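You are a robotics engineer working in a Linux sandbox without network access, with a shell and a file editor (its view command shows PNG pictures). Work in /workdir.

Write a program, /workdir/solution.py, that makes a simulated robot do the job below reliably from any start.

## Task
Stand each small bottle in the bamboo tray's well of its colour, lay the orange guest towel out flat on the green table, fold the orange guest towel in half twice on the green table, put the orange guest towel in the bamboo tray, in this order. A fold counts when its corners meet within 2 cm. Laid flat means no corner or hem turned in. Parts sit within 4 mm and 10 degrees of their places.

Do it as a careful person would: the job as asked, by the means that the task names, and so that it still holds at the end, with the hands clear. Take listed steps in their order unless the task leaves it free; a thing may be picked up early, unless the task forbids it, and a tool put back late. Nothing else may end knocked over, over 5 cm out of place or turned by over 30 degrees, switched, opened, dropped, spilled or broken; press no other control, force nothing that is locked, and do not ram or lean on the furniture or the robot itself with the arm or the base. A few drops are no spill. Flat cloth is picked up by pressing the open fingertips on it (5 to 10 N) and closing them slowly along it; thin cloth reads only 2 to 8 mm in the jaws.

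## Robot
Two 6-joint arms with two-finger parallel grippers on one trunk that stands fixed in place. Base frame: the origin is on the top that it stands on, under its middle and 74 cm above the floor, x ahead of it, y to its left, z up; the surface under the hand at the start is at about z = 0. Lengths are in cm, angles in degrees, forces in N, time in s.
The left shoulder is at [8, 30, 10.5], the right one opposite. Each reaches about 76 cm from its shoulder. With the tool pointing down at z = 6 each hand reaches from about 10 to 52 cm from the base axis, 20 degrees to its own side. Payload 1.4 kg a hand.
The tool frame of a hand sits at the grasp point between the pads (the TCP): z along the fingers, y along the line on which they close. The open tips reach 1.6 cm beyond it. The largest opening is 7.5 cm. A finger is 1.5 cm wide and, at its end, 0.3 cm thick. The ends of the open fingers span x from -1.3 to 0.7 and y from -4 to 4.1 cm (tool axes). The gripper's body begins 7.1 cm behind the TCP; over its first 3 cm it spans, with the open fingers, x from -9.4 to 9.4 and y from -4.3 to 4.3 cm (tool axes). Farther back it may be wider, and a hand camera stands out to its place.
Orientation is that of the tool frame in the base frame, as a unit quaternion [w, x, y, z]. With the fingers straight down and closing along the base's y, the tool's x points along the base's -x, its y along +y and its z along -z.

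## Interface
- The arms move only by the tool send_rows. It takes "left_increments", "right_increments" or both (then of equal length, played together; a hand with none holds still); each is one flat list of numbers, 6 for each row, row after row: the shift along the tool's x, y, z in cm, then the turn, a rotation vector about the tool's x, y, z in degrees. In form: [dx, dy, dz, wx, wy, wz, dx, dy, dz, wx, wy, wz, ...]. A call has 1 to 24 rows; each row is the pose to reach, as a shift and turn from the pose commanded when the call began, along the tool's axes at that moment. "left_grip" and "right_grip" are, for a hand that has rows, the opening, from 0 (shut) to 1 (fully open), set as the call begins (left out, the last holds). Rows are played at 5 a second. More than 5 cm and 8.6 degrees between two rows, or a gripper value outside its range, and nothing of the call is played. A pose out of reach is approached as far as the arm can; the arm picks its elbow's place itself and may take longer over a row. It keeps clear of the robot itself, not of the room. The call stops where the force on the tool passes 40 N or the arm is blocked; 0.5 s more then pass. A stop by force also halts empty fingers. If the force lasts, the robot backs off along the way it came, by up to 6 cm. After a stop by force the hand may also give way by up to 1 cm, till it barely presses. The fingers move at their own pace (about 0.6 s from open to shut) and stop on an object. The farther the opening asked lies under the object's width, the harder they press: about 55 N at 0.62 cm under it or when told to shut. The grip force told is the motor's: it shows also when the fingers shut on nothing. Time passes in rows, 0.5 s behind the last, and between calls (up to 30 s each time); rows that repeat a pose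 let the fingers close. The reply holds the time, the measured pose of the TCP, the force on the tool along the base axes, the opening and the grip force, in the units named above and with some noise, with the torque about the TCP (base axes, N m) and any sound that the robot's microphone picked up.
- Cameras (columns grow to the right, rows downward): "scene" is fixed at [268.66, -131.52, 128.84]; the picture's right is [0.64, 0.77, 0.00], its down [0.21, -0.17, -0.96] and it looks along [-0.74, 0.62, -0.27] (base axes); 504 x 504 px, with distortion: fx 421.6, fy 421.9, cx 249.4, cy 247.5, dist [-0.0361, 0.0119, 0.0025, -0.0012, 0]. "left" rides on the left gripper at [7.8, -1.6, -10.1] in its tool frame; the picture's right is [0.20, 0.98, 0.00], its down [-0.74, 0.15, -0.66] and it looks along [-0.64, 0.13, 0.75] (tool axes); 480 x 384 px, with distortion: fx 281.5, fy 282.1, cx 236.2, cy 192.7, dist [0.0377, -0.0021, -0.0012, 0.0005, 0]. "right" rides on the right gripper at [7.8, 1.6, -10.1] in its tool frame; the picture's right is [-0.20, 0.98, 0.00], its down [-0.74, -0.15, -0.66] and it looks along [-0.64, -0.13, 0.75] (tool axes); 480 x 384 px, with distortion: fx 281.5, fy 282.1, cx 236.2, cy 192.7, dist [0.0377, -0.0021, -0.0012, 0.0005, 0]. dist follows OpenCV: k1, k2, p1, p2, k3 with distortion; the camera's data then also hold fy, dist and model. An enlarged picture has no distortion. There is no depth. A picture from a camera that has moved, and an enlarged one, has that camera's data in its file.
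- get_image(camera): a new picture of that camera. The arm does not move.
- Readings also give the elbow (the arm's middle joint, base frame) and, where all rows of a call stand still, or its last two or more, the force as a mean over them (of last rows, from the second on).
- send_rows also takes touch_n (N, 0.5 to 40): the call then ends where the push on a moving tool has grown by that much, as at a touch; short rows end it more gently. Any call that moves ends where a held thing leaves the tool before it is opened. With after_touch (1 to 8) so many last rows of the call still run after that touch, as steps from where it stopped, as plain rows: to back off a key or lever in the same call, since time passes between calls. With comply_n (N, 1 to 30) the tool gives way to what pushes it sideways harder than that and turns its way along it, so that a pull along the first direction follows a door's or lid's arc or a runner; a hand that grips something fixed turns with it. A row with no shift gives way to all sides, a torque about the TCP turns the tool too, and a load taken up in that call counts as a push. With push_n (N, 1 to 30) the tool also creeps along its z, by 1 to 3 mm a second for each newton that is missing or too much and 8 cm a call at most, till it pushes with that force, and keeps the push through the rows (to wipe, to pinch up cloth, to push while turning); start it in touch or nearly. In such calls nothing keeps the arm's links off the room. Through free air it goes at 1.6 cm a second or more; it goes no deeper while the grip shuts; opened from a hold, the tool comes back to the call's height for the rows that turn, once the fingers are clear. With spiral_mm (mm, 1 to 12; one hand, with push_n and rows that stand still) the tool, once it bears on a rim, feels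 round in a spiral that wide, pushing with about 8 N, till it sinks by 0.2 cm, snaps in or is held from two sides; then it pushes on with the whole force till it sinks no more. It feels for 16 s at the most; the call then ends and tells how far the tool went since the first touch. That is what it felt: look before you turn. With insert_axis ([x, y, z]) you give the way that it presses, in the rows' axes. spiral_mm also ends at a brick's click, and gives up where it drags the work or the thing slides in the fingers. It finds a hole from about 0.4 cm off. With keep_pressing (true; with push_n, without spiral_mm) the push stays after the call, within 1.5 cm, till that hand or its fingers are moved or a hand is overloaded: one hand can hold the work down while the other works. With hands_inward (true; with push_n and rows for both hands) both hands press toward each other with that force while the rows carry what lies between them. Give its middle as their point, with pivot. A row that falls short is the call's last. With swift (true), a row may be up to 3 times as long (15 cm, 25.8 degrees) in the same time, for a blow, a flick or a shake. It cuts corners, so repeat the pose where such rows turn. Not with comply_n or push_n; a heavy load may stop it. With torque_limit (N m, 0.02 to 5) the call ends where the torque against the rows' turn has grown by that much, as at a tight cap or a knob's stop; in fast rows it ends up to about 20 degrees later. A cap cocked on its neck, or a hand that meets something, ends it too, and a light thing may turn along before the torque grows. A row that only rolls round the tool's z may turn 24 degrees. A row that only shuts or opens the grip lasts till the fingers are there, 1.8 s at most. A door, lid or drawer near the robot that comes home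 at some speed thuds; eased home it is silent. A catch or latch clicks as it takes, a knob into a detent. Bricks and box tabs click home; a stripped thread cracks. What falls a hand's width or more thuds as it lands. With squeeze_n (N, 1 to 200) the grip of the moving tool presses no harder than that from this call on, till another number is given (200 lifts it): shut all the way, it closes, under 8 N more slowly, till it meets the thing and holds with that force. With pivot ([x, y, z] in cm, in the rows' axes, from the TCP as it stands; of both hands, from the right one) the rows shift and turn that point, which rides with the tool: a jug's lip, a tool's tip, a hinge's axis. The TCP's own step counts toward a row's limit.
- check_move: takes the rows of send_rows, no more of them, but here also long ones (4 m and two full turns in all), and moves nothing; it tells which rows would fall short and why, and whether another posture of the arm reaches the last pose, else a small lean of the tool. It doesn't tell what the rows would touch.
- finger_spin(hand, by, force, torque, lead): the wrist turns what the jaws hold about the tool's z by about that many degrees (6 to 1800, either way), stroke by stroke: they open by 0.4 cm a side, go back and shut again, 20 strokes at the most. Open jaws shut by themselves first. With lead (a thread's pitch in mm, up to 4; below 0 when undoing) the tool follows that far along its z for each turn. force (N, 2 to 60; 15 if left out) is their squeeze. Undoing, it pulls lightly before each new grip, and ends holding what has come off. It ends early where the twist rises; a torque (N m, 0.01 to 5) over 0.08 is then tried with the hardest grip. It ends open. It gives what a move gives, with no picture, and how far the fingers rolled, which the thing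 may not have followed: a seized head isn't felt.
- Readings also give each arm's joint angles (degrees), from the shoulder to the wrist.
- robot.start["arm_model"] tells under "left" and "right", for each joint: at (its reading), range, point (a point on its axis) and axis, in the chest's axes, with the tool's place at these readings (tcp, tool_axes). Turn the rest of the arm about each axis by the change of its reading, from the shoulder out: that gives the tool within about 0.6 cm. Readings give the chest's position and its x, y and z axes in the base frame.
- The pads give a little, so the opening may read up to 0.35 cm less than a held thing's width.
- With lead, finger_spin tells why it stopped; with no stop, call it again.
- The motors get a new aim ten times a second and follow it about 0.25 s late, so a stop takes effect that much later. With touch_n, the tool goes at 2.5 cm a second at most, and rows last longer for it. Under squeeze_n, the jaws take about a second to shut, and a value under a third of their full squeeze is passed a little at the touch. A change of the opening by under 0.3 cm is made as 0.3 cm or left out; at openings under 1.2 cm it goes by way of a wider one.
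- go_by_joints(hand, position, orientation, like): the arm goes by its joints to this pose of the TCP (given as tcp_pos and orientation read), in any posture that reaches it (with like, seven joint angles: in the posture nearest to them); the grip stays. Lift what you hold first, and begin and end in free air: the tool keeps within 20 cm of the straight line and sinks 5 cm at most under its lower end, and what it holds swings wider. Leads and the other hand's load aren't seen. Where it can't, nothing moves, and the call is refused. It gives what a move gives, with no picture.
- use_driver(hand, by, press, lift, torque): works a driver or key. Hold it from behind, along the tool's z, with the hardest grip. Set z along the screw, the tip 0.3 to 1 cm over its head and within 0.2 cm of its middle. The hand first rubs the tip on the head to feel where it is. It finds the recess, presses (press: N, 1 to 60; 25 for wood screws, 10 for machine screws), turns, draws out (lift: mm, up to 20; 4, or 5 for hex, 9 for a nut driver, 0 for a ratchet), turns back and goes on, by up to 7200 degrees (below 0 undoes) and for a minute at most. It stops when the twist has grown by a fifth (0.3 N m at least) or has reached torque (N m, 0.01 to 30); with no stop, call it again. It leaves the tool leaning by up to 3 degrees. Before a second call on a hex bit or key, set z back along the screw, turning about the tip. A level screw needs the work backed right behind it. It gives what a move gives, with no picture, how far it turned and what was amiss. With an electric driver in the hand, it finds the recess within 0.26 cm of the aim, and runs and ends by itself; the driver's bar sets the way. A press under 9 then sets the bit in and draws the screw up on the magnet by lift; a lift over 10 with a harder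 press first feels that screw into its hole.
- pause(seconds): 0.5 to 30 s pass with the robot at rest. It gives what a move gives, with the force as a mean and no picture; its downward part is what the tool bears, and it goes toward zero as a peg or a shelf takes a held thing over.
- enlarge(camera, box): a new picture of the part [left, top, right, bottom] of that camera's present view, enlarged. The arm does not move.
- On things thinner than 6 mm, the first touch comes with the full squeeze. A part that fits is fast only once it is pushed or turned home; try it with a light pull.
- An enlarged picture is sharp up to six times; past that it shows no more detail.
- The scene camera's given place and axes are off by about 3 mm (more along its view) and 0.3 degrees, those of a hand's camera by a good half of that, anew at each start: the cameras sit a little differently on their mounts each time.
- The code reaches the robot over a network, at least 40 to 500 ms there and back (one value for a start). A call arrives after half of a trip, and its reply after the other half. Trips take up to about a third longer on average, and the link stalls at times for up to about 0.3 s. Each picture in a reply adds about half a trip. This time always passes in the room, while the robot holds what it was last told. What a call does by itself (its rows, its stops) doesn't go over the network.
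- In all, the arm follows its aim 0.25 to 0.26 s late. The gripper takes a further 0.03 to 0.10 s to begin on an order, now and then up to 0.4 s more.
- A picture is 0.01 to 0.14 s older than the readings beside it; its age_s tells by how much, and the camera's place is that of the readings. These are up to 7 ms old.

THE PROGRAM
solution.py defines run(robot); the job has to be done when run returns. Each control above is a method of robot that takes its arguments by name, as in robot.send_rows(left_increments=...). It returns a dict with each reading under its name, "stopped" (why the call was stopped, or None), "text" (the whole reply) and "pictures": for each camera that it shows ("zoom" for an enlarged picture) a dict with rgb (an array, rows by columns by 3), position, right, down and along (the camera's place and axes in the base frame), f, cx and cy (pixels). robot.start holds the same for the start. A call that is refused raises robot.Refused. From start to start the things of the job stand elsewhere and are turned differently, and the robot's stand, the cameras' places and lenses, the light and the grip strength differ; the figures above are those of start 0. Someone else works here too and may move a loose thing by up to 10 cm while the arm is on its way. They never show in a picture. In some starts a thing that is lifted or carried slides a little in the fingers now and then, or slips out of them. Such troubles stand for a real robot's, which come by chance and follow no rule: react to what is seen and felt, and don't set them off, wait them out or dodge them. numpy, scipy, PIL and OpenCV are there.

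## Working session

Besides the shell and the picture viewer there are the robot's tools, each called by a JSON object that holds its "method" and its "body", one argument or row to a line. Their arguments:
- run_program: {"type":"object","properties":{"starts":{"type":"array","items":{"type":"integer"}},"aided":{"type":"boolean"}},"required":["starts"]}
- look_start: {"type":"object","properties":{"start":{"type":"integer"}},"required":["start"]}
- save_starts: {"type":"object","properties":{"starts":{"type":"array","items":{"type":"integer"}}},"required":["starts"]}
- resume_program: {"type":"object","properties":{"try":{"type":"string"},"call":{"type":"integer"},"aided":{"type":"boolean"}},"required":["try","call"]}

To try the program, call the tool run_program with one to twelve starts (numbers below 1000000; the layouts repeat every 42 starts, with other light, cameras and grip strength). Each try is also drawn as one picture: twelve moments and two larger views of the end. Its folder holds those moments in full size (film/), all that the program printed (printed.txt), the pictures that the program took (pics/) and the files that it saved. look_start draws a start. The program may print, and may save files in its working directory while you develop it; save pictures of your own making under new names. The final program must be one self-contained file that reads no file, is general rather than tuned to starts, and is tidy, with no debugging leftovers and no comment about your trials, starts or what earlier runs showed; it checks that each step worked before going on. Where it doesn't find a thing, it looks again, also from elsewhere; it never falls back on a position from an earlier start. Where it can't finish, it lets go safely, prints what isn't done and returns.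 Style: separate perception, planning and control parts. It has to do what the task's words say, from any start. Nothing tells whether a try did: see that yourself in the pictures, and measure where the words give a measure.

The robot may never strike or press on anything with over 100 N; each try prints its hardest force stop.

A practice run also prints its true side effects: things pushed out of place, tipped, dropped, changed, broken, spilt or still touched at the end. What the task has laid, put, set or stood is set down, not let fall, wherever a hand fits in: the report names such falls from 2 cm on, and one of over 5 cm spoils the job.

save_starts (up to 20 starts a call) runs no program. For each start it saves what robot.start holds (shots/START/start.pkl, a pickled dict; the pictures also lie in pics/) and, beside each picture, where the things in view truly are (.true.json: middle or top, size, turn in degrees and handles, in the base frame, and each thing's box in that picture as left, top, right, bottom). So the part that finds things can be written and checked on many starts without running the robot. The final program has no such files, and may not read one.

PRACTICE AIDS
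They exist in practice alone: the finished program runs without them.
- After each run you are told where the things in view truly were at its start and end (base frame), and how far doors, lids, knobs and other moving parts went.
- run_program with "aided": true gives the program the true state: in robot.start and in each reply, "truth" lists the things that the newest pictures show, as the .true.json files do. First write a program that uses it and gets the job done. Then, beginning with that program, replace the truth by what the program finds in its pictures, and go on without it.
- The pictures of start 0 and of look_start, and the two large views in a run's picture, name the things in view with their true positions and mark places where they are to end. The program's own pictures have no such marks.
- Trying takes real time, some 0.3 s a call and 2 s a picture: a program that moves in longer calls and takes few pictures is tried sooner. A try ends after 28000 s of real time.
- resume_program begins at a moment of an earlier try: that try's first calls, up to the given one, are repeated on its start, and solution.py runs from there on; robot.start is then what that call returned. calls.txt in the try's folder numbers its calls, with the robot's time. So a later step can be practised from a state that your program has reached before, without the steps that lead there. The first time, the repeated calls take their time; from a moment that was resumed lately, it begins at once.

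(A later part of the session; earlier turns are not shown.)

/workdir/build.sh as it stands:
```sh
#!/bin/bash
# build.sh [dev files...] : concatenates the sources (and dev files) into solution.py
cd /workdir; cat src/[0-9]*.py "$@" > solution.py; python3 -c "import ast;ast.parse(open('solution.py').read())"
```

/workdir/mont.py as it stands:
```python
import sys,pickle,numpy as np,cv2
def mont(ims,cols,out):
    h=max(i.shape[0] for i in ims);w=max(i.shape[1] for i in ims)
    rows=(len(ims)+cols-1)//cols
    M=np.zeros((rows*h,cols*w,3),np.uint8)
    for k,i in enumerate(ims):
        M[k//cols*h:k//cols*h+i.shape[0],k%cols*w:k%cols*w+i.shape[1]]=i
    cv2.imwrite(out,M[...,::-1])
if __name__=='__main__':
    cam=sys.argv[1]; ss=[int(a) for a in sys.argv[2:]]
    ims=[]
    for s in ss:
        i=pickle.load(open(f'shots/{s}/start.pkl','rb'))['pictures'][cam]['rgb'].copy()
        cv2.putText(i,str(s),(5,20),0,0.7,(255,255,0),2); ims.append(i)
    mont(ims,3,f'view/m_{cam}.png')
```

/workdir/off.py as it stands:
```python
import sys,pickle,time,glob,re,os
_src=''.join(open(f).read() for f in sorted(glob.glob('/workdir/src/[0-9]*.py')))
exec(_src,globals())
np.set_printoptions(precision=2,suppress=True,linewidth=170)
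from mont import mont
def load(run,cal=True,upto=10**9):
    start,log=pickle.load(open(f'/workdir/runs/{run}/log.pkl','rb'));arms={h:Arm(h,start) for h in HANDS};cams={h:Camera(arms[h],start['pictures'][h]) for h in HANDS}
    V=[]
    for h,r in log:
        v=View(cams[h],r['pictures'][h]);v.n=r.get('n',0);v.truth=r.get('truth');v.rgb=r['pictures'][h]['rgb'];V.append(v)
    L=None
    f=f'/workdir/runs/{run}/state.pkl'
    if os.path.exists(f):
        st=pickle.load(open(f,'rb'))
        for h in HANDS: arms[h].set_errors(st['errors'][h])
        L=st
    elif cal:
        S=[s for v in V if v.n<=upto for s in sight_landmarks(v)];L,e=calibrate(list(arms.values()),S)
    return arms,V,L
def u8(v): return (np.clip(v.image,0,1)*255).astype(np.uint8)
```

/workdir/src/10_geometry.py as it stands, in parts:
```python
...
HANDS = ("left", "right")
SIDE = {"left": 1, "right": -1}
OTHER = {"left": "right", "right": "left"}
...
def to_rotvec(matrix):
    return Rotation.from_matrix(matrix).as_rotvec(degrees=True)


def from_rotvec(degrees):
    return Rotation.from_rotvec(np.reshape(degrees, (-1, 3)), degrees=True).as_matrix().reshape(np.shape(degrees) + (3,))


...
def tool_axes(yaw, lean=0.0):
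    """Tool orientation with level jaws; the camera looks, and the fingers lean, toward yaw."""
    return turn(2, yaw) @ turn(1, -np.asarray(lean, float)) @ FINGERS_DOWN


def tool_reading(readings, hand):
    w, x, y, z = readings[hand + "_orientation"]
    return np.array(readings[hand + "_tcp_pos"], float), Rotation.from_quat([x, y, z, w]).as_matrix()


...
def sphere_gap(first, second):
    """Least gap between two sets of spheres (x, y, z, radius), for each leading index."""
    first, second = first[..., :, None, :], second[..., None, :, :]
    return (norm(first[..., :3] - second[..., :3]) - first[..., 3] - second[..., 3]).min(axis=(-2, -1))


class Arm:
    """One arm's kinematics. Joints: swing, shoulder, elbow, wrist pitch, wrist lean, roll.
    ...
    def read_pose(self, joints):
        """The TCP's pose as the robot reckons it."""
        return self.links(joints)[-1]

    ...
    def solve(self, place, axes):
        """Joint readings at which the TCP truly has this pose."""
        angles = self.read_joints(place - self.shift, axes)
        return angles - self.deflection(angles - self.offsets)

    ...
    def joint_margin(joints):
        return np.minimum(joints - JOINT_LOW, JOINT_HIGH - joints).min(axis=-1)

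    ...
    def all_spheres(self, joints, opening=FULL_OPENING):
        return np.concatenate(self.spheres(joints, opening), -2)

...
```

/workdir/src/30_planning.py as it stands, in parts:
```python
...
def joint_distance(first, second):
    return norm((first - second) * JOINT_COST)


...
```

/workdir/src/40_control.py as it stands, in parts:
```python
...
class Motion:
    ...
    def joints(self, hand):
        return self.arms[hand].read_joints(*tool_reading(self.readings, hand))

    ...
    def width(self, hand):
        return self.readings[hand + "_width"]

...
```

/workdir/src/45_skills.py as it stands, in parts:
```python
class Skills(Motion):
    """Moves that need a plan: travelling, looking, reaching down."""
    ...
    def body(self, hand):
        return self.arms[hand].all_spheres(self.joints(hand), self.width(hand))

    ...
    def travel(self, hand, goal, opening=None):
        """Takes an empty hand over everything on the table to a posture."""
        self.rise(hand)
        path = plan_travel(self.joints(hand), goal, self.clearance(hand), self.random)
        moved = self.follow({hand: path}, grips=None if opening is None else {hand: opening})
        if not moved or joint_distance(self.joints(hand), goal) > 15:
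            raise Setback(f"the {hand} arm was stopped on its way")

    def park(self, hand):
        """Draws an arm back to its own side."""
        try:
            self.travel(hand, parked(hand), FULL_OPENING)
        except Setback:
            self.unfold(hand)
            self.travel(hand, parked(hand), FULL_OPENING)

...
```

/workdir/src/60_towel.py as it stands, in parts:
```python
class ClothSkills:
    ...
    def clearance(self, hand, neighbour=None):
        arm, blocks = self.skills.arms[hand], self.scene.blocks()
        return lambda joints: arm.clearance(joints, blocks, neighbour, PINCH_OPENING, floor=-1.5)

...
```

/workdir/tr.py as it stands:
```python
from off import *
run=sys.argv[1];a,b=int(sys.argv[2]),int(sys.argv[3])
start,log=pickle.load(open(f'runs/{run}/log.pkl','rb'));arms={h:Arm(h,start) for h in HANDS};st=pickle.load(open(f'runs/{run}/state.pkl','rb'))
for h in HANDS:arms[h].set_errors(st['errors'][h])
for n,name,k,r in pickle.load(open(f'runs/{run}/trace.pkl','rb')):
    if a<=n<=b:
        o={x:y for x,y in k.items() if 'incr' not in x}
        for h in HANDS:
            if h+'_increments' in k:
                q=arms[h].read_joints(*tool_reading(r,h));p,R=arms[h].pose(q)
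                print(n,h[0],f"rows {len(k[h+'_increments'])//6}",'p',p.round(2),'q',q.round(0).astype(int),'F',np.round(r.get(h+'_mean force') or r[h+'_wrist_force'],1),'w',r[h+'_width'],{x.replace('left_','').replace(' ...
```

```bash
cd /workdir; cat pm.py; ls runs/045_start1/pics | sed -n 1,200p | tr '\n' ' '; cat src/20_perception.py | sed -n 1,140p
```

```text
"""pm.py 'glob' ... : montage of run pictures"""
import sys,glob,cv2,numpy as np
from mont import mont
a=sys.argv[1:];cols=4;h=380
while a[0].startswith('-'):
    o=a.pop(0)
    if o[1]=='c':cols=int(o[2:])
    if o[1]=='h':h=int(o[2:])
ims=[]
for g in a:
    for f in sorted(glob.glob('runs/'+g)):
        if not f.endswith('png'):continue
        i=cv2.imread(f)[...,::-1];i=cv2.resize(i,None,fx=h/i.shape[0],fy=h/i.shape[0],interpolation=cv2.INTER_AREA)
        i=cv2.copyMakeBorder(i,0,0,0,max(0,int(h*1.25)-i.shape[1]),0)[:,:int(h*1.25)].copy();p=f.split('/')
        cv2.putText(i,p[1][:3]+' '+p[1].split('start')[1]+' '+p[-1][:-4],(4,14),0,.5,(255,255,0),1);ims.append(i)
mont(ims,cols,'view/m.png');print(len(ims))
000_left.json 000_left.png 000_right.json 000_right.png 000_scene.json 000_scene.png 005_left.json 005_left.png 008_left.json 008_left.png 012_left.json 012_left.png 018_right.json 018_right.png 022_right.json 022_right.png 025_right.json 025_right.png 030_left.json 030_left.png 036_left.json 036_left.png 042_right.json 042_right.png 046_right.json 046_right.png 051_right.json 051_right.png 057_right.json 057_right.png 061_right.json 061_right.png 066_left.json 066_left.png 067_right.json 067_right.png 112_right.json 112_right.png 115_right.json 115_right.png 119_right.json 119_right.png 124_left.json 124_left.png 125_right.json 125_right.png 158_right.json 158_right.png 162_right.json 162_right.png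 165_right.json 165_right.png 170_left.json 170_left.png 171_right.json 171_right.png 181_left.json 181_left.png 182_right.json 182_right.png 192_right.json 192_right.png 195_right.json 195_right.png 197_zoom.json 197_zoom.png 202_right.json 202_right.png 212_right.json 212_right.png 215_right.json 215_right.png 218_right.json 218_right.png 221_right.json 221_right.png 224_zoom.json 224_zoom.png 229_right.json 229_right.png 238_right.json 238_right.png 242_right.json 242_right.png 245_right.json 245_right.png 248_right.json 248_right.png 250_zoom.json 250_zoom.png 255_right.json 255_right.png 265_right.json 265_right.png 268_right.json 268_right.png 271_right.json 271_right.png 273_zoom.json 273_zoom.png 278_right.json 278_right.png 287_right.json 287_right.png 291_right.json 291_right.png 294_right.json 294_right.png 296_zoom.json 296_zoom.png 300_right.json 300_right.png 310_right.json 310_right.png 313_right.json 313_right.png 316_right.json 316_right.png 319_zoom.json 319_zoom.png 323_right.json 323_right.png 333_right.json 333_right.png 336_right.json 336_right.png 339_right.json 339_right.png 341_zoom.json 341_zoom.png o_050.png o_098.png o_138.png o_164.png o_188.png o_212.png o_233.png o_254.png o_275.png o_296.png 
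# ======================================================================================
# Perception: pictures, bottles, wells and the calibration from them
# ======================================================================================

LOG_CHANNELS = np.array([[1 / 3, -0.5, 1.0], [1 / 3, 1.0, 0.0], [1 / 3, -0.5, -1.0]], np.float32)
TABLE_SHADE = np.array([-0.5, 0.185, 0.075])
COLOURS = {"yellow": (33, 68, 0.56), "green": (92, 150, 0.46), "blue": (200, 245, 0.38),
           "purple": (255, 305, 0.36), "pink": (310, 360, 0.18)}
SHADES = {**COLOURS, "table": (66, 150, 0.12, 0.4, 0.3), "towel": (4, 31, 0.45), "bamboo": (31, 52, 0.3),
          "label": (-1, 70, -1, 0.25, 0.55), "ground": (60, 170, 0.1, 0.7, 0.12)}
PICTURE_SIZE = np.array([480, 384])


def to_hsv(image):
    return cv2.cvtColor(image, cv2.COLOR_RGB2HSV).transpose(2, 0, 1)


def shade_mask(hsv, hue_low, hue_high, least_saturation, most_saturation=1.1, least_value=0.15):
    hue, saturation, value = hsv
    return ((hue > hue_low) & (hue < hue_high) & (saturation > least_saturation)
            & (saturation < most_saturation) & (value > least_value))


class Camera:
    """A hand's camera; it keeps the white balance that it finds from the table's colour."""

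    def __init__(self, arm, picture):
        self.arm = arm
        self.lens = np.array([[picture["f"], 0, picture["cx"]], [0, picture["fy"], picture["cy"]], [0, 0, 1.0]])
        self.distortion = np.array(picture["dist"], float)
        self.table = TABLE_SHADE

    def balanced(self, rgb):
        """The picture with its brightness, warmth and strength of colour set by the table's."""
        logs = np.log((rgb.astype(np.float32) + 3) / 258) @ LOG_CHANNELS
        light, green, warm = np.moveaxis(cv2.blur(logs, (5, 5)), -1, 0)
        table = (light > -1.2) & (green > 0.075) & (green < 0.33) & (np.abs(warm - TABLE_SHADE[2]) < 0.27)
        if table.mean() > 0.04:
            self.table = np.median(logs[table], axis=0)
        strength = np.clip(TABLE_SHADE[1] / self.table[1], 0.75, 1.8)
        logs = (logs - self.table) * [1, strength, strength] + TABLE_SHADE
        return np.exp(logs @ np.linalg.inv(LOG_CHANNELS)).astype(np.float32)

    def project(self, pose, points):
        local = (np.asarray(points, float) - pose[0]) @ pose[1]
        x, y = np.moveaxis(local[..., :2] / np.maximum(local[..., 2:], 1e-3), -1, 0)
        k1, k2, p1, p2, k3 = self.distortion
        square = np.minimum(x * x + y * y, 2.0)
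        radial = 1 + square * (k1 + square * (k2 + square * k3))
        bent = np.stack([x * radial + 2 * p1 * x * y + p2 * (square + 2 * x * x),
                         y * radial + 2 * p2 * x * y + p1 * (square + 2 * y * y)], -1)
        bent[(local[..., 2] < 1) | (square >= 2.0)] = 9.0
        return bent * np.diag(self.lens)[:2] + self.lens[:2, 2]


class View:
    """One picture; its pose follows the arm's calibration as that improves. `lit` leaves out the black fingers."""

    def __init__(self, camera, picture):
        self.camera = camera
        self.joints = camera.arm.picture_joints(picture)
        self.image = camera.balanced(picture["rgb"])
        self.hsv = to_hsv(cv2.GaussianBlur(self.image, (0, 0), 0.7))
        self.lit = 1 - cv2.dilate(opened(self.hsv[2] < np.where(self.hsv[1] < 0.35, 0.46, 0.3), 4).astype(np.float32), round_kernel(3))

    @property
    def pose(self):
        return self.camera.arm.camera(self.joints)

    def mask(self, shade):
        mask = shade_mask(self.hsv, *SHADES[shade])
        if shade in ("yellow", "bamboo"):
            mask &= (self.hsv[0] + 45 * self.hsv[1] > 74) == (shade == "yellow")
        return mask * (self.lit if shade in ("towel", "ground") else np.float32(1))

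    def project(self, points):
        return self.camera.project(self.pose, points)

    def on_plane(self, pixels, z):
        place, axes = self.pose
        flat = cv2.undistortPoints(np.array(pixels, float).reshape(-1, 1, 2), self.camera.lens, self.camera.distortion)
        rays = np.column_stack([flat[:, 0], np.ones(len(flat))]) @ axes.T
        points = place + rays * (z - place[2]) / np.minimum(rays[:, 2:], -1e-3)
        return points.reshape(np.shape(pixels)[:-1] + (3,))

    def sample(self, layer, points):
        """The layer's values where these points appear; zero outside the picture."""
        pixels = self.project(points).astype(np.float32)
        rows = pixels.reshape(len(pixels), -1, 2)
        return cv2.remap(layer, rows[..., 0], rows[..., 1], cv2.INTER_LINEAR).reshape(pixels.shape[:-1] + layer.shape[2:])

    def patches(self, shade, z, least_pixels=12):
        """Where the patches of a shade lie on a level plane, within the arms' reach."""
        joined = cv2.dilate(self.mask(shade).astype(np.uint8), np.ones((5, 5), np.uint8))
        count, labels, _, centres = cv2.connectedComponentsWithStats(joined)
        sizes = np.bincount(labels.ravel(), self.mask(shade).ravel(), count)
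        places = [self.on_plane(centres[i], z) for i in np.argsort(-sizes)[:4] if sizes[i] >= least_pixels]
        return [place for place in places if 0 < place[0] < 70 and abs(place[1]) < 75]


def plane_grid(centre, reach, step, z):
    ticks = np.arange(-reach, reach + step / 2, step)
    return at_height(np.stack(np.meshgrid(centre[0] + ticks, centre[1] + ticks, indexing="ij"), -1), z)


def disc_kernel(inner, outer, step):
    ticks = np.arange(-round(outer / step), round(outer / step) + 1) * step
    radii = np.hypot(*np.meshgrid(ticks, ticks))
    kernel = ((radii >= inner) & (radii <= outer)).astype(np.float32)
    return kernel / kernel.sum()


def fit_circle(view, centre, radius, usable=None, rays=48):
    """Moves a level circle onto the edge near it; gives its centre and the share of it that fits."""
    spokes = at_height(direction(np.arange(rays) * 360 / rays), 0)
    model = np.column_stack([spokes[:, :2], np.ones(rays)])
    growth, index = 0.0, np.arange(rays)
    for reach in (0.3, 0.24, 0.22):
        ticks = np.linspace(-reach, reach, 25)
        profile = view.sample(view.image, centre + spokes[:, None] * (radius + growth + ticks)[:, None])
        slope = norm(ndimage.gaussian_filter1d(profile, 1.5, axis=1, order=1))
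        peak = slope[:, 1:-1].argmax(axis=1) + 1
        before, top, after = (slope[index, peak + k] for k in (-1, 0, 1))
        between = np.clip(0.5 * (before - after) / np.minimum(before - 2 * top + after, -1e-9), -1, 1)
        misses = ticks[peak] + between * (ticks[1] - ticks[0])
        valid = (top >= before) & (top >= after) & (profile.max(axis=2).min(axis=1) > 0.02)
        if usable is not None:
            valid &= usable(centre, spokes)
        change = np.zeros(3)
        for tolerance in (reach, 0.12, 0.06, 0.05):
            weights = valid * np.minimum(top / (np.median(top) + 1e-9), 1) / (1 + ((misses - model @ change) / tolerance) ** 2)
            change = np.linalg.solve(model.T @ (model * weights[:, None]) + np.diag([0.01, 0.01, 2.0]),
                                     model.T @ (weights * misses) - [0, 0, 2.0 * growth])
        centre, growth = centre + [change[0], change[1], 0], growth + change[2]
    return centre, np.mean(valid & (np.abs(misses - model @ change) < 0.07))


def find_cap(view, colour, z, near=None, reach=6.0):
    """The centre of the cap of a standing bottle, whose top is at this height, or None."""
```

```bash
cd /workdir; python3 pm.py -c3 -h380 '045_start1/pics/202_right.png' '045_start1/pics/o_164.png' '045_start1/pics/197_zoom.png' '045_start1/pics/181_left.png' '045_start1/pics/182_right.png' '045_start14/pics/o_280.png'; python3 tr.py 045_start1 164 172
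```

```text
6
164 r rows 9 p [ 27.99 -40.99  18.67] q [-25  -5  95  80   0   0] F [-0.4  0.9 -1.1] w 7.5 {'grip': 1.0} 
166 l rows 13 p [42.77  6.4  10.96] q [-33  18  89  43   8  31] F [-1.9  0.8 -1.3] w 4.07 {'grip': 0.55} 
167 r rows 17 p [ 33.62 -22.22  17.44] q [25  4 90 80 -6 54] F [-0.2  0.  -0.1] w 4.09 {'grip': 0.55} 
168 r rows 17 p [25.12  7.66 10.93] q [ 72  35  66  85 -16 106] F [-0.5 -2.5 -0.9] w 4.09 {'grip': 0.55} 
170 l rows 3 p [42.88  6.37 13.02] q [-33  18  85  48   8  31] F [ 0.6 -0.9 -1.2] w 4.07  
171 l rows 13 p [27.78 39.87 18.14] q [25 -6 96 79  0  0] F [ 0.6 -0.5  0.3] w 7.46 {'grip': 1.0} 
172 r rows 3 p [25.33  7.72 12.87] q [ 72  33  65  86 -16 106] F [-0.1  0.6 -0.4] w 4.09  
```

View /workdir/view/m.png

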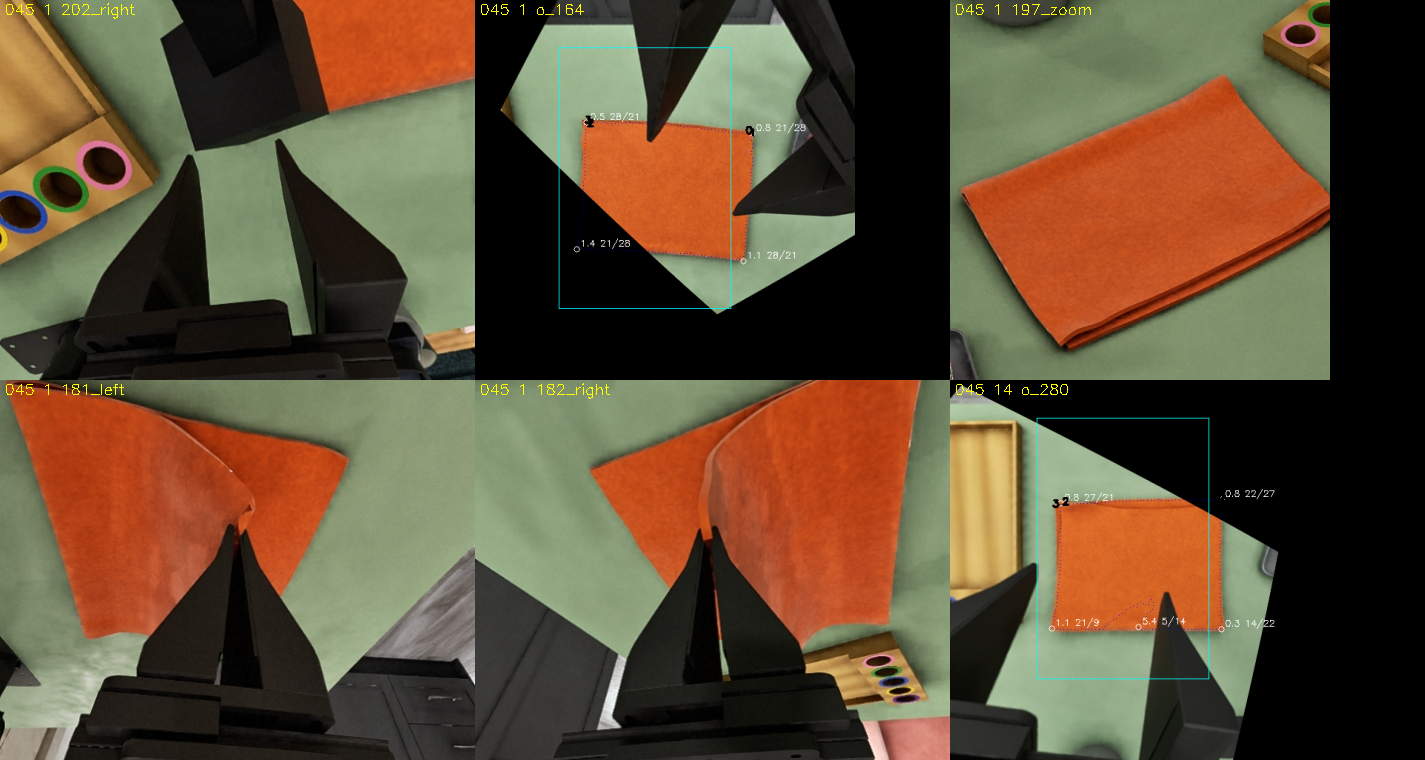

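```bash
cd /workdir; python3 pm.py -c5 -h300 '045_start14/pics/o_0*.png' '045_start14/pics/o_1*.png' '045_start14/pics/o_2*.png'  '045_start32/pics/o_*.png' 
```

```text
17
```

View /workdir/view/m.png

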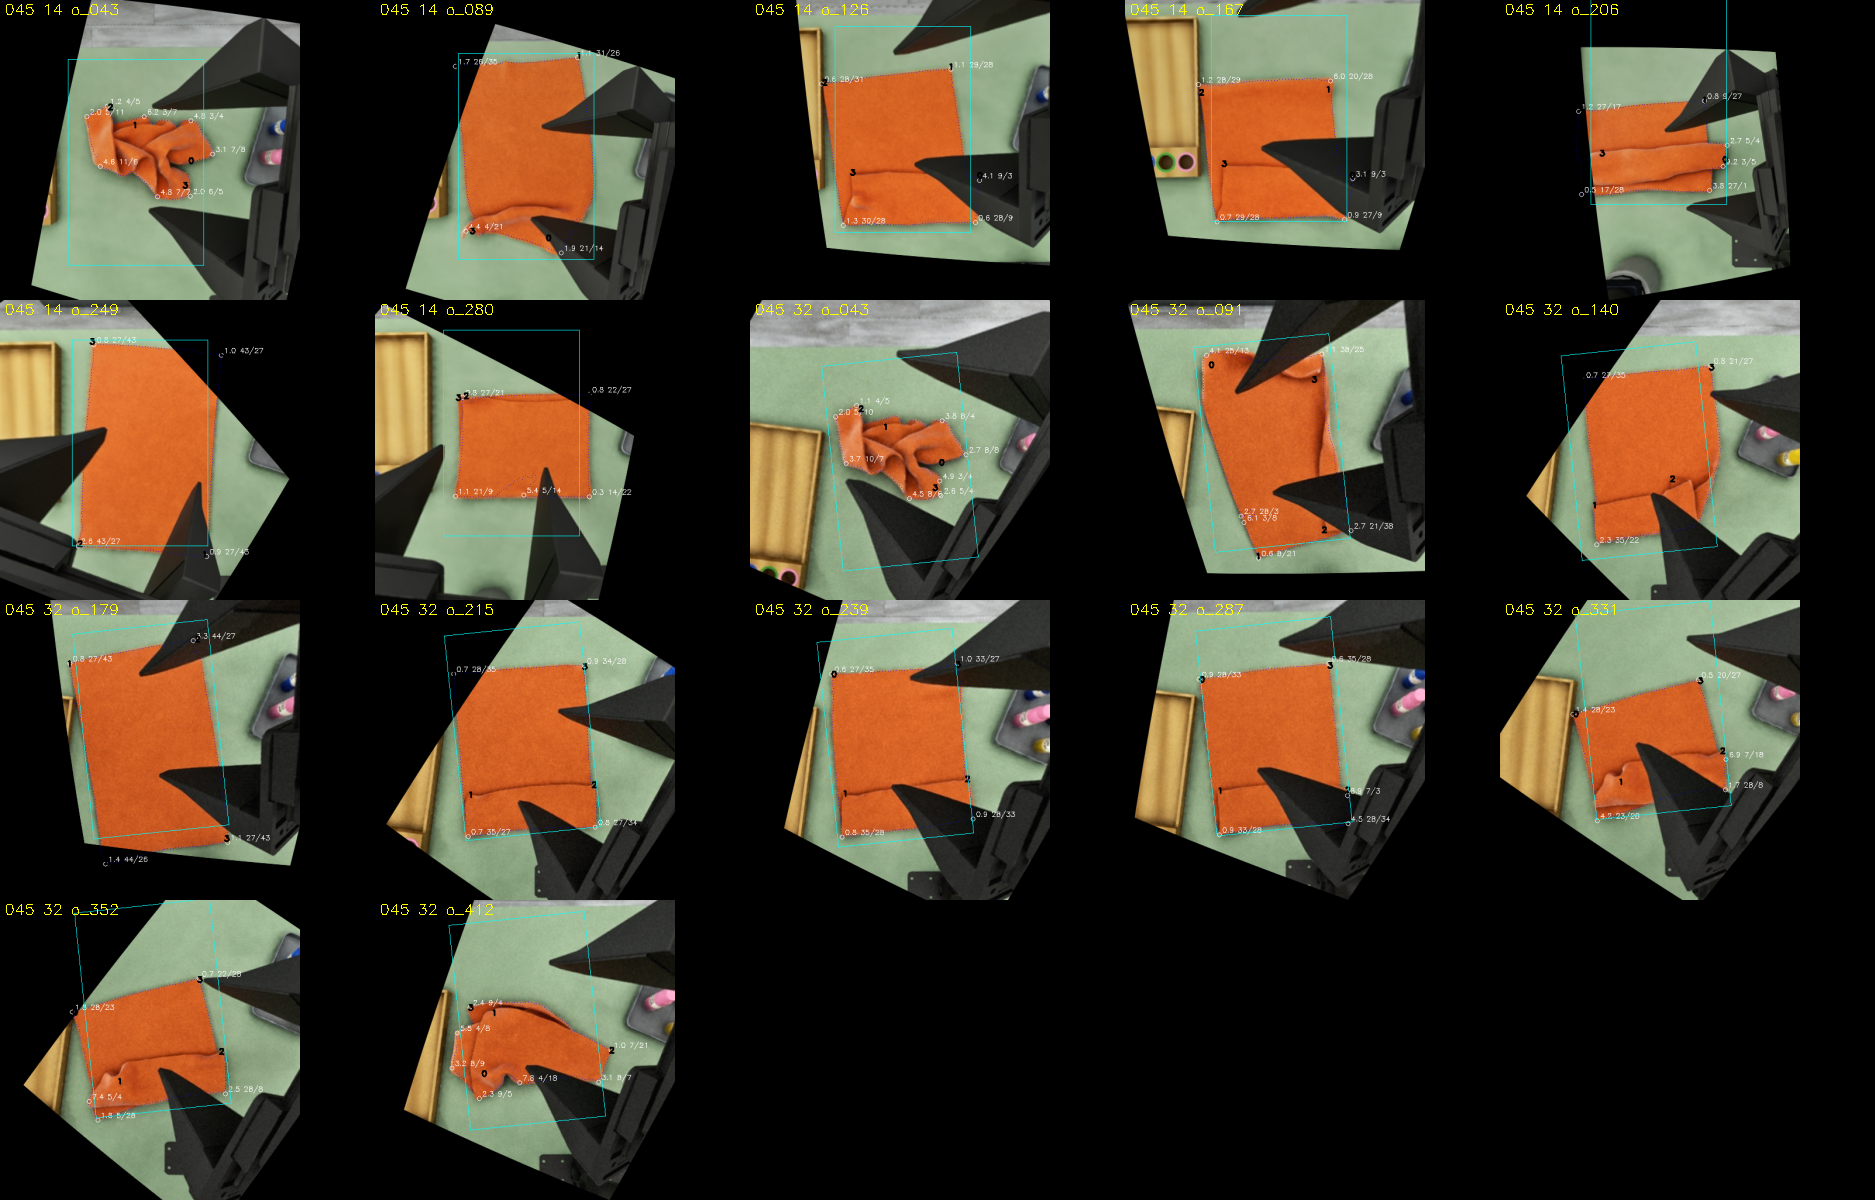

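```bash
cd /workdir; cat off.py stops.py; python3 stops.py 045_start3 045_start39 045_start32 045_start17; cat > t31.py <<'E'
import sys;from off import *
from mont import mont
def views_before(run,n,start=None):
    k,sc,V,log=load(run);return k,sc,V,log
E
sed -n 1,30p t24.py
```

```text
import sys,pickle,time,glob,re,os
_src=''.join(open(f).read() for f in sorted(glob.glob('/workdir/src/[0-9]*.py')))
exec(_src,globals())
np.set_printoptions(precision=2,suppress=True,linewidth=170)
from mont import mont
def load(run,cal=True,upto=10**9):
    start,log=pickle.load(open(f'/workdir/runs/{run}/log.pkl','rb'));arms={h:Arm(h,start) for h in HANDS};cams={h:Camera(arms[h],start['pictures'][h]) for h in HANDS}
    V=[]
    for h,r in log:
        v=View(cams[h],r['pictures'][h]);v.n=r.get('n',0);v.truth=r.get('truth');v.rgb=r['pictures'][h]['rgb'];V.append(v)
    L=None
    f=f'/workdir/runs/{run}/state.pkl'
    if os.path.exists(f):
        st=pickle.load(open(f,'rb'))
        for h in HANDS: arms[h].set_errors(st['errors'][h])
        L=st
    elif cal:
        S=[s for v in V if v.n<=upto for s in sight_landmarks(v)];L,e=calibrate(list(arms.values()),S)
    return arms,V,L
def u8(v): return (np.clip(v.image,0,1)*255).astype(np.uint8)
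"""stops.py RUN: calls whose rows fell short"""
from off import *
for run in sys.argv[1:]:
    arms,V,L=load(run);T=pickle.load(open(f'runs/{run}/trace.pkl','rb'));prev=None
    for n,name,k,r in T:
        if name=='send_rows' and prev:
            for h in HANDS:
                if h+'_increments' in k:
                    p,R=tool_reading(prev,h);inc=np.reshape(k[h+'_increments'],(-1,6))[-1];goal=p+R@inc[:3];q,Q=tool_reading(r,h)
                    if norm(goal-q)>3 and 'push_n' not in k:
                        J={x:arms[x].read_joints(*tool_reading(r,x)) for x in HANDS};S={x:arms[x].all_spheres(J[x],r[x+'_width']) for x in HANDS}
                        gj=arms[h].read_joints(goal,R@from_rotvec(inc[3:]))
                        print(run,n,h,'from',p.round(),'goal',goal.round(),'at',q.round(),'q',J[h].round(),'goalq',gj.round(),'gap',sphere_gap(S['left'],S['right']).round(1),'self',arms[h].clearance(J[h],floor=-2).round(1),'F',r[h+'_wrist_force'],r['stopped'])
        prev=r
045_start3 81 left from [53. -1. 20.] goal [53. 11.  3.] at [53.  3. 13.] q [-28.  46.  42.  60.  -8.  -8.] goalq [-21.  45.  65.  49.  -6. -19.] gap 3.9 self 3.7 F [1.9, -0.8, 1.1] None
045_start3 81 right from [21. -1. 21.] goal [21. 12.  3.] at [21.  2. 16.] q [64. 13. 82. 68.  2. -3.] goalq [ 66.  32.  85.  43.   7. -20.] gap 3.9 self 3.7 F [-0.6, -0.5, 0.5] None
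045_start3 82 left from [53.  3. 13.] goal [38. 11. 14.] at [53.  3. 13.] q [-28.  46.  42.  61.  -8.  -7.] goalq [-24.  23.  74.  79.  -2.  53.] gap 4.0 self 3.7 F [4.8, -2.5, 2.3] None
045_start3 82 right from [21.  2. 16.] goal [37. -9. 15.] at [21.  2. 16.] q [64. 13. 82. 68.  2. -3.] goalq [41. 20. 76. 78. -2. 69.] gap 4.0 self 3.7 F [0.1, 0.0, 0.4] None
045_start3 98 left from [32. 21. 15.] goal [17. -8. 11.] at [21. -3. 12.] q [-75.  24.  78.  83.   5. -92.] goalq [-82.  28.  74.  82.   4. -98.] gap 1.7 self 3.7 F [-0.3, 1.2, 0.0] None
045_start39 164 left from [26. 25. 26.] goal [ 5. 15.  2.] at [ 9. 17.  6.] q [-77. -17. 135.  65.  -5. -25.] goalq [-90.  -4. 135.  58.  -4. -10.] gap 2.1 self 0.5 F [0.3, -0.2, 1.1] None
045_start39 164 right from [36.  2. 26.] goal [17. -6.  3.] at [21. -4.  5.] q [ 65.   9. 111.  58.   6.  68.] goalq [ 70.   6. 121.  51.   4.  65.] gap 2.1 self 3.7 F [1.5, 4.0, 0.4] None
045_start39 292 left from [26. 25. 27.] goal [ 6. 15.  2.] at [10. 17.  6.] q [-73. -17. 134.  66.  -6. -25.] goalq [-88.  -2. 134.  59.  -5.  -7.] gap 2.3 self 0.9 F [1.4, -1.6, 0.6] None
045_start39 292 right from [37.  3. 26.] goal [17. -6.  3.] at [21. -4.  5.] q [ 63.  13. 106.  58.   5.  33.] goalq [ 68.  10. 116.  52.   3.  31.] gap 2.3 self 3.7 F [0.5, 2.8, -0.4] None
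045_start39 297 left from [-14.  28.  46.] goal [10.  8. 34.] at [-12.  21.  43.] q [-120.  -26.   67.   81.  -49.  -24.] goalq [-59. -19.  75.  85. -31.  -9.] gap 23.6 self 2.9 F [-1.4, 0.9, -2.4] None
045_start39 388 right from [ 28. -40.  18.] goal [14. 20. 12.] at [17. 19. 12.] q [ 84.  46.  43.  74. -31. -55.] goalq [ 87.  48.  40.  74. -32. -57.] gap -0.8 self 3.4 F [-0.6, 0.5, 0.7] None
045_start32 387 left from [ 23. -11.  24.] goal [ 24. -18.  15.] at [ 24. -15.  20.] q [-64.  33.  48.  69.  -3.  35.] goalq [-64.  31.  64.  52.  -6.  48.] gap 2.5 self 3.7 F [0.5, 2.8, -1.6] stopped in row 5 (left hand): the arm was blocked (arm near the other arm); the commanded pose is now the measured one
045_start32 387 right from [53. -9. 25.] goal [ 54. -16.  17.] at [ 53. -13.  22.] q [ 15.  34.  44.  70.   5. -46.] goalq [ 11.  40.  43.  71.   8. -37.] gap 2.5 self 3.7 F [-0.3, -0.4, 0.3] stopped in row 5 (left hand): the arm was blocked (arm near the other arm); the commanded pose is now the measured one
045_start17 252 left from [52. 12.  3.] goal [52. 13. 13.] at [52. 13.  8.] q [-18.  48.  47.  70.  -3.  26.] goalq [-18.  45.  41.  75.  -3.  26.] gap -0.2 self 3.7 F [-5.0, 0.8, -1.9] None
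045_start17 252 right from [21. 11.  3.] goal [21. 11. 13.] at [21. 11.  6.] q [ 62.  43.  62.  74.   7. -55.] goalq [ 62.  41.  49.  86.   7. -55.] gap -0.2 self 3.7 F [-2.7, -4.2, -0.2] None
045_start17 279 left from [22. 10.  4.] goal [22. 10.  4.] at [21. 12.  3.] q [-47.  -0. 126.  50.  -6. -14.] goalq [-47.  -0. 125.  44. -10. -14.] gap 3.7 self 3.6 F [0.9, -1.4, 0.3] None
045_start17 279 right from [ 23. -10.   3.] goal [ 23. -10.   3.] at [ 22. -13.   3.] q [ 47.   1. 124.  51.   5.  22.] goalq [ 48.   2. 124.  45.   8.  22.] gap 3.7 self 3.7 F [-0.5, -0.6, -0.3] None
from off import *
ims=[]
for n in (39,32,8,1,26,14,17,3):
    arms,V,L=load(f'040_start{n}')
    first=sorted(glob.glob(f'runs/040_start{n}/pics/o_*.png'))[0];m=int(first[-7:-4])
    V=[v for v in V if v.n<=m][:-2]
    T=TableMap(V);S=plan_site(arms.values(),T)
    acc=np.zeros(MAP_CELLS.shape);w=np.zeros(MAP_CELLS.shape[:2])
    for v in V:
        rays=v.pose[0]-MAP_CELLS;k=(rays[...,2]/norm(rays))**8*v.sample((v.hsv[2]>.25).astype(np.float32),MAP_CELLS);acc+=k[...,None]*v.sample(v.image,MAP_CELLS);w+=k
    im=(np.clip(acc/(w[...,None]+1e-9),0,1)*255).astype(np.uint8);r=T.room(MAP_CELLS)
    im=cv2.resize(im,None,fx=2.4,fy=2.4);e=cv2.resize(r,None,fx=2.4,fy=2.4);im[np.abs(e)<.15]=(255,0,255)
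    px=lambda p:np.round((p[...,:2]-MAP_ORIGIN)[...,::-1]/MAP_STEP*2.4).astype(np.int32)
    cv2.polylines(im,[px(S.point(np.array([22,22,-22,-22]),np.array([14,-14,-14,14])))],True,(0,0,255),1)
    im=np.ascontiguousarray(im[::-1,::-1][:,100:-100]);cv2.putText(im,f'{n} {len(V)} {S.centre} {S.yaw}',(5,15),0,.5,(255,255,0),1);ims.append(im)
mont(ims,3,'view/m.png')
```

```bash
cd /workdir; ls runs/045_start3; sed -n 78,86p runs/045_start3/calls.txt | cut -c1-400; python3 tr.py 045_start3 76 99; python3 - <<'E'
import pickle
T=pickle.load(open('runs/045_start3/trace.pkl','rb'))
for n,name,k,r in T:
    if n==81: print(r)
E
```

```text
calls.txt
film
film.png
log.pkl
pics
printed.txt
solution.py
state.pkl
trace.pkl
78 140.7 s send_rows
79 142.1 s send_rows
80 144.9 s send_rows
81 146.5 s send_rows
82 147.5 s send_rows
83 152.2 s send_rows
84 154.0 s send_rows
85 155.8 s send_rows
86 159.3 s send_rows
76 l rows 2 p [47.18 16.89 43.91] q [-9 12 40 65 -9 57] F [-1.8 -0.1 -2.6] w 0.42  
76 r rows 2 p [ 47.26 -16.71  44.06] q [ 30  10  40  69 -12  92] F [ 0.2  0.3 -0.6] w 0.27  
77 l rows 14 p [49.77  1.84 36.02] q [-27  25  40  55  -5  48] F [-1.8  1.3 -2.1] w 0.42  
77 r rows 14 p [ 34.29 -15.72  36.35] q [ 42  -7  62  80 -10  69] F [1.6 0.3 1.4] w 0.24  
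78 l rows 14 p [ 52.27 -12.96  27.44] q [-39  40  42  31  -2  37] F [-5.2  4.6 -2.3] w 0.42  
78 r rows 14 p [ 21.16 -14.44  28.41] q [ 66 -25  90  80 -10  44] F [0.7 0.1 1.5] w 0.24  
79 l rows 4 p [ 52.26 -12.96  27.47] q [-39  40  42  31  -2  37] F [-2.4  1.6 -1.3] w 0.42  
79 r rows 4 p [ 21.15 -14.43  28.4 ] q [ 66 -25  90  80 -10  44] F [1.2 0.4 1. ] w 0.24  
80 l rows 9 p [52.89 -1.79 20.53] q [-31  40  41  52  -9   7] F [ 2.6 -1.8  0.8] w 0.42  
80 r rows 9 p [21.55 -2.84 20.8 ] q [64  7 76 78  1 10] F [-0.7 -0.6  0.5] w 0.24  
81 l rows 12 p [52.93  2.75 12.84] q [-28  46  42  60  -8  -8] F [ 1.9 -0.8  1.1] w 0.42  
81 r rows 12 p [21.62  0.57 15.28] q [64 13 82 68  2 -3] F [-0.6 -0.5  0.5] w 0.24  
82 l rows 13 p [52.41  3.04 12.79] q [-28  46  42  61  -8  -7] F [ 4.8 -2.5  2.3] w 0.42  
82 r rows 13 p [21.65  0.54 15.24] q [64 13 82 68  2 -3] F [0.1 0.  0.4] w 0.24  
83 l rows 9 p [52.53  2.9   5.21] q [-28  44  64  42  -8  -7] F [ 3.3 -1.6  0.8] w 0.42 {'touch_n': 20} 
83 r rows 9 p [21.46  0.59  4.97] q [ 64  15 103  45   2  -3] F [-0.4 -0.4  1.4] w 0.24 {'touch_n': 20} 
84 l rows 3 p [52.56  2.96  5.11] q [-28  44  63  42  -8  -6] F [-2.3  1.2 -0.4] w 3.63 {'grip': 0.48} 
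84 r rows 3 p [21.47  0.67  4.9 ] q [ 64  15 103  45   2  -3] F [-0.6 -1.2 -0.1] w 3.54 {'grip': 0.48} 
85 l rows 6 p [51.02  2.97 12.93] q [-29  41  50  58  -7  -6] F [-1.7  0.7 -1.2] w 3.63  
85 r rows 6 p [19.85  0.68 12.98] q [67 11 89 63  2 -6] F [ 0.  -1.2 -1.9] w 3.54  
86 l rows 14 p [27.86 40.44 18.61] q [25 -5 95 80  0  0] F [ 0.1 -0.3 -0.8] w 7.5 {'grip': 1.0} 
87 r rows 15 p [ 28.17 -39.48  18.25] q [-26  -5  95  80   0   1] F [ 2.2 -0.8  1.5] w 7.44 {'grip': 1.0} 
88 l rows 3 p [27.71 40.36 18.7 ] q [25 -5 95 80  0  0] F [-0.7  0.4 -1.5] w 7.5 {'grip': 1.0} 
89 r rows 13 p [31.97 -6.79 28.54] q [ 19   1  84  79  41 -96] F [-0.3 -0.8  1.1] w 7.44 {'grip': 1.0} 
90 r rows 1 p [31.97 -6.79 28.54] q [ 19   1  84  79  41 -95] F [ 0.8 -0.1  0.5] w 7.44  
92 r rows 7 p [ 48.31 -10.12  27.78] q [   9   19   65   69   40 -113] F [ 2.1 -0.2  1. ] w 7.44 {'grip': 1.0} 
93 r rows 1 p [ 48.34 -10.13  27.76] q [   9   19   65   69   40 -113] F [0.1 0.  0.8] w 7.44  
95 r rows 15 p [ 28.32 -39.16  18.26] q [-25  -5  95  80   0  -1] F [ 0.9 -0.7 -0.7] w 7.44 {'grip': 1.0} 
96 r rows 12 p [41.88 -7.97 11.17] q [ 30  39  53  81   1 -22] F [-3.1 -2.3 -1.7] w 3.54 {'grip': 0.48} 
97 l rows 17 p [32.12 20.69 15.16] q [-29   9  91  83   4 -49] F [1.  1.  0.3] w 3.6 {'grip': 0.48} 
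98 l rows 17 p [20.61 -3.84 11.8 ] q [-75  24  78  83   5 -92] F [-0.3  1.2  0. ] w 3.6 {'grip': 0.48} 
99 r rows 3 p [41.86 -7.95 11.2 ] q [ 30  39  53  81   1 -22] F [1.5 0.8 0.2] w 3.54  
{'stopped': None, 'clock': 146.5, 'left_tcp_pos': [53.14, 3.05, 12.84], 'left_orientation': [0.257, 0.31, 0.908, -0.117], 'left_wrist_force': [1.9, -0.8, 1.1], 'left_ft_torque': [-0.13, 0.09, 0.12], 'left_width': 0.42, 'left_grip_force': 55.4, 'left_joint angles': [27.8, 46.2, 0.0, 42.0, 59.9, 81.6, -7.6], 'left_elbow': [24.59, 20.2, 28.8], 'right_tcp_pos': [20.8, 2.49, 15.91], 'right_orientation': [0.114, -0.508, 0.848, 0.098], 'right_wrist_force': [-0.6, -0.5, 0.5], 'right_ft_torque': [-0.01, 0.0, 0.08], 'right_width': 0.24, 'right_grip_force': 55.2, 'right_joint angles': [64.2, 12.9, 0.0, 81.9, 68.0, 87.8, 2.6], 'right_elbow': [9.4, -22.9, 36.2], 'right hand out of reach, approached as far as the arm can': 'row 5 (row 5: the arm would meet the other arm; short by 2.5 cm and 5.0 degrees)', "left joints allow a turn about the tool's z of": [0.0, -130.0], "right joints allow a turn about the tool's z of": [120.0, 0.0], 'chest position': [0.01, 0.01, 10.5], 'chest axes': [[1.0, 0.0, 0.0], [0.0, 1.0, 0.0], [0.0, 0.0, 1.0]]}
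```

```bash
cd /workdir; cat > exp/e21.py <<'E'
@guarded
def run(robot):
    k=Skills(robot);rs=np.random.default_rng(int(abs(robot.start['pictures']['scene']['position'][0])*1000));data=[]
    def rand(h,n=400):
        p=np.c_[rs.uniform(12,55,n),rs.uniform(-20,20,n),rs.uniform(12,30,n)]
        R=from_rotvec(np.c_[rs.normal(size=(n,2))*15,np.zeros(n)])@tool_axes(rs.uniform(0,360,n))
        q=k.arms[h].solve(p,R);return q[Arm.joint_margin(q)>4]
    for it in range(14):
        for h in HANDS:
            if it%3==0: k.park(h)
        for h in rs.permutation(HANDS):
            q=rand(h);g=k.clearance(h)(q);q=q[g>3.5]
            try: k.travel(h,q[0],3.6)
            except Exception as e: print(e)
        for h in HANDS:
            arm=k.arms[h];q0=k.joints(h);other=k.body(OTHER[h]);q=rand(h,3000)
            low=arm.solve(np.c_[rs.uniform(0,22,600),rs.uniform(-5,30,600)*SIDE[h],rs.uniform(2,12,600)],from_rotvec(np.c_[rs.normal(size=(600,2))*15,np.zeros(600)])@tool_axes(rs.uniform(0,360,600)))
            low=low[Arm.joint_margin(low)>3]
            sets=[q[sphere_gap(arm.all_spheres(q,3.6),other)<-1],low[(arm.clearance(low,floor=-9)<-1)]]
            for S,c in zip(sets,(9,3)):
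                for goal in S[np.argsort(joint_distance(S,q0))][:40][rs.permutation(min(len(S),40))][:c]:
                    path=np.linspace(q0,goal,25)[1:];o,F=tool_reading(k.readings,h);P,R=arm.read_pose(path)
                    r=robot.r.check_move(**{h+'_increments':np.hstack([(P-o)@F,to_rotvec(F.T@R)]).ravel().tolist()})
                    data.append((h,path,k.joints(OTHER[h]),k.width(h),k.width(OTHER[h]),r['text']))
    pickle.dump(data,open('chk.pkl','wb'));print(len(data));print(data[0][-1][:700])
E
./build.sh exp/common.py exp/tw.py exp/e21.py
```

```text
(no output)
```

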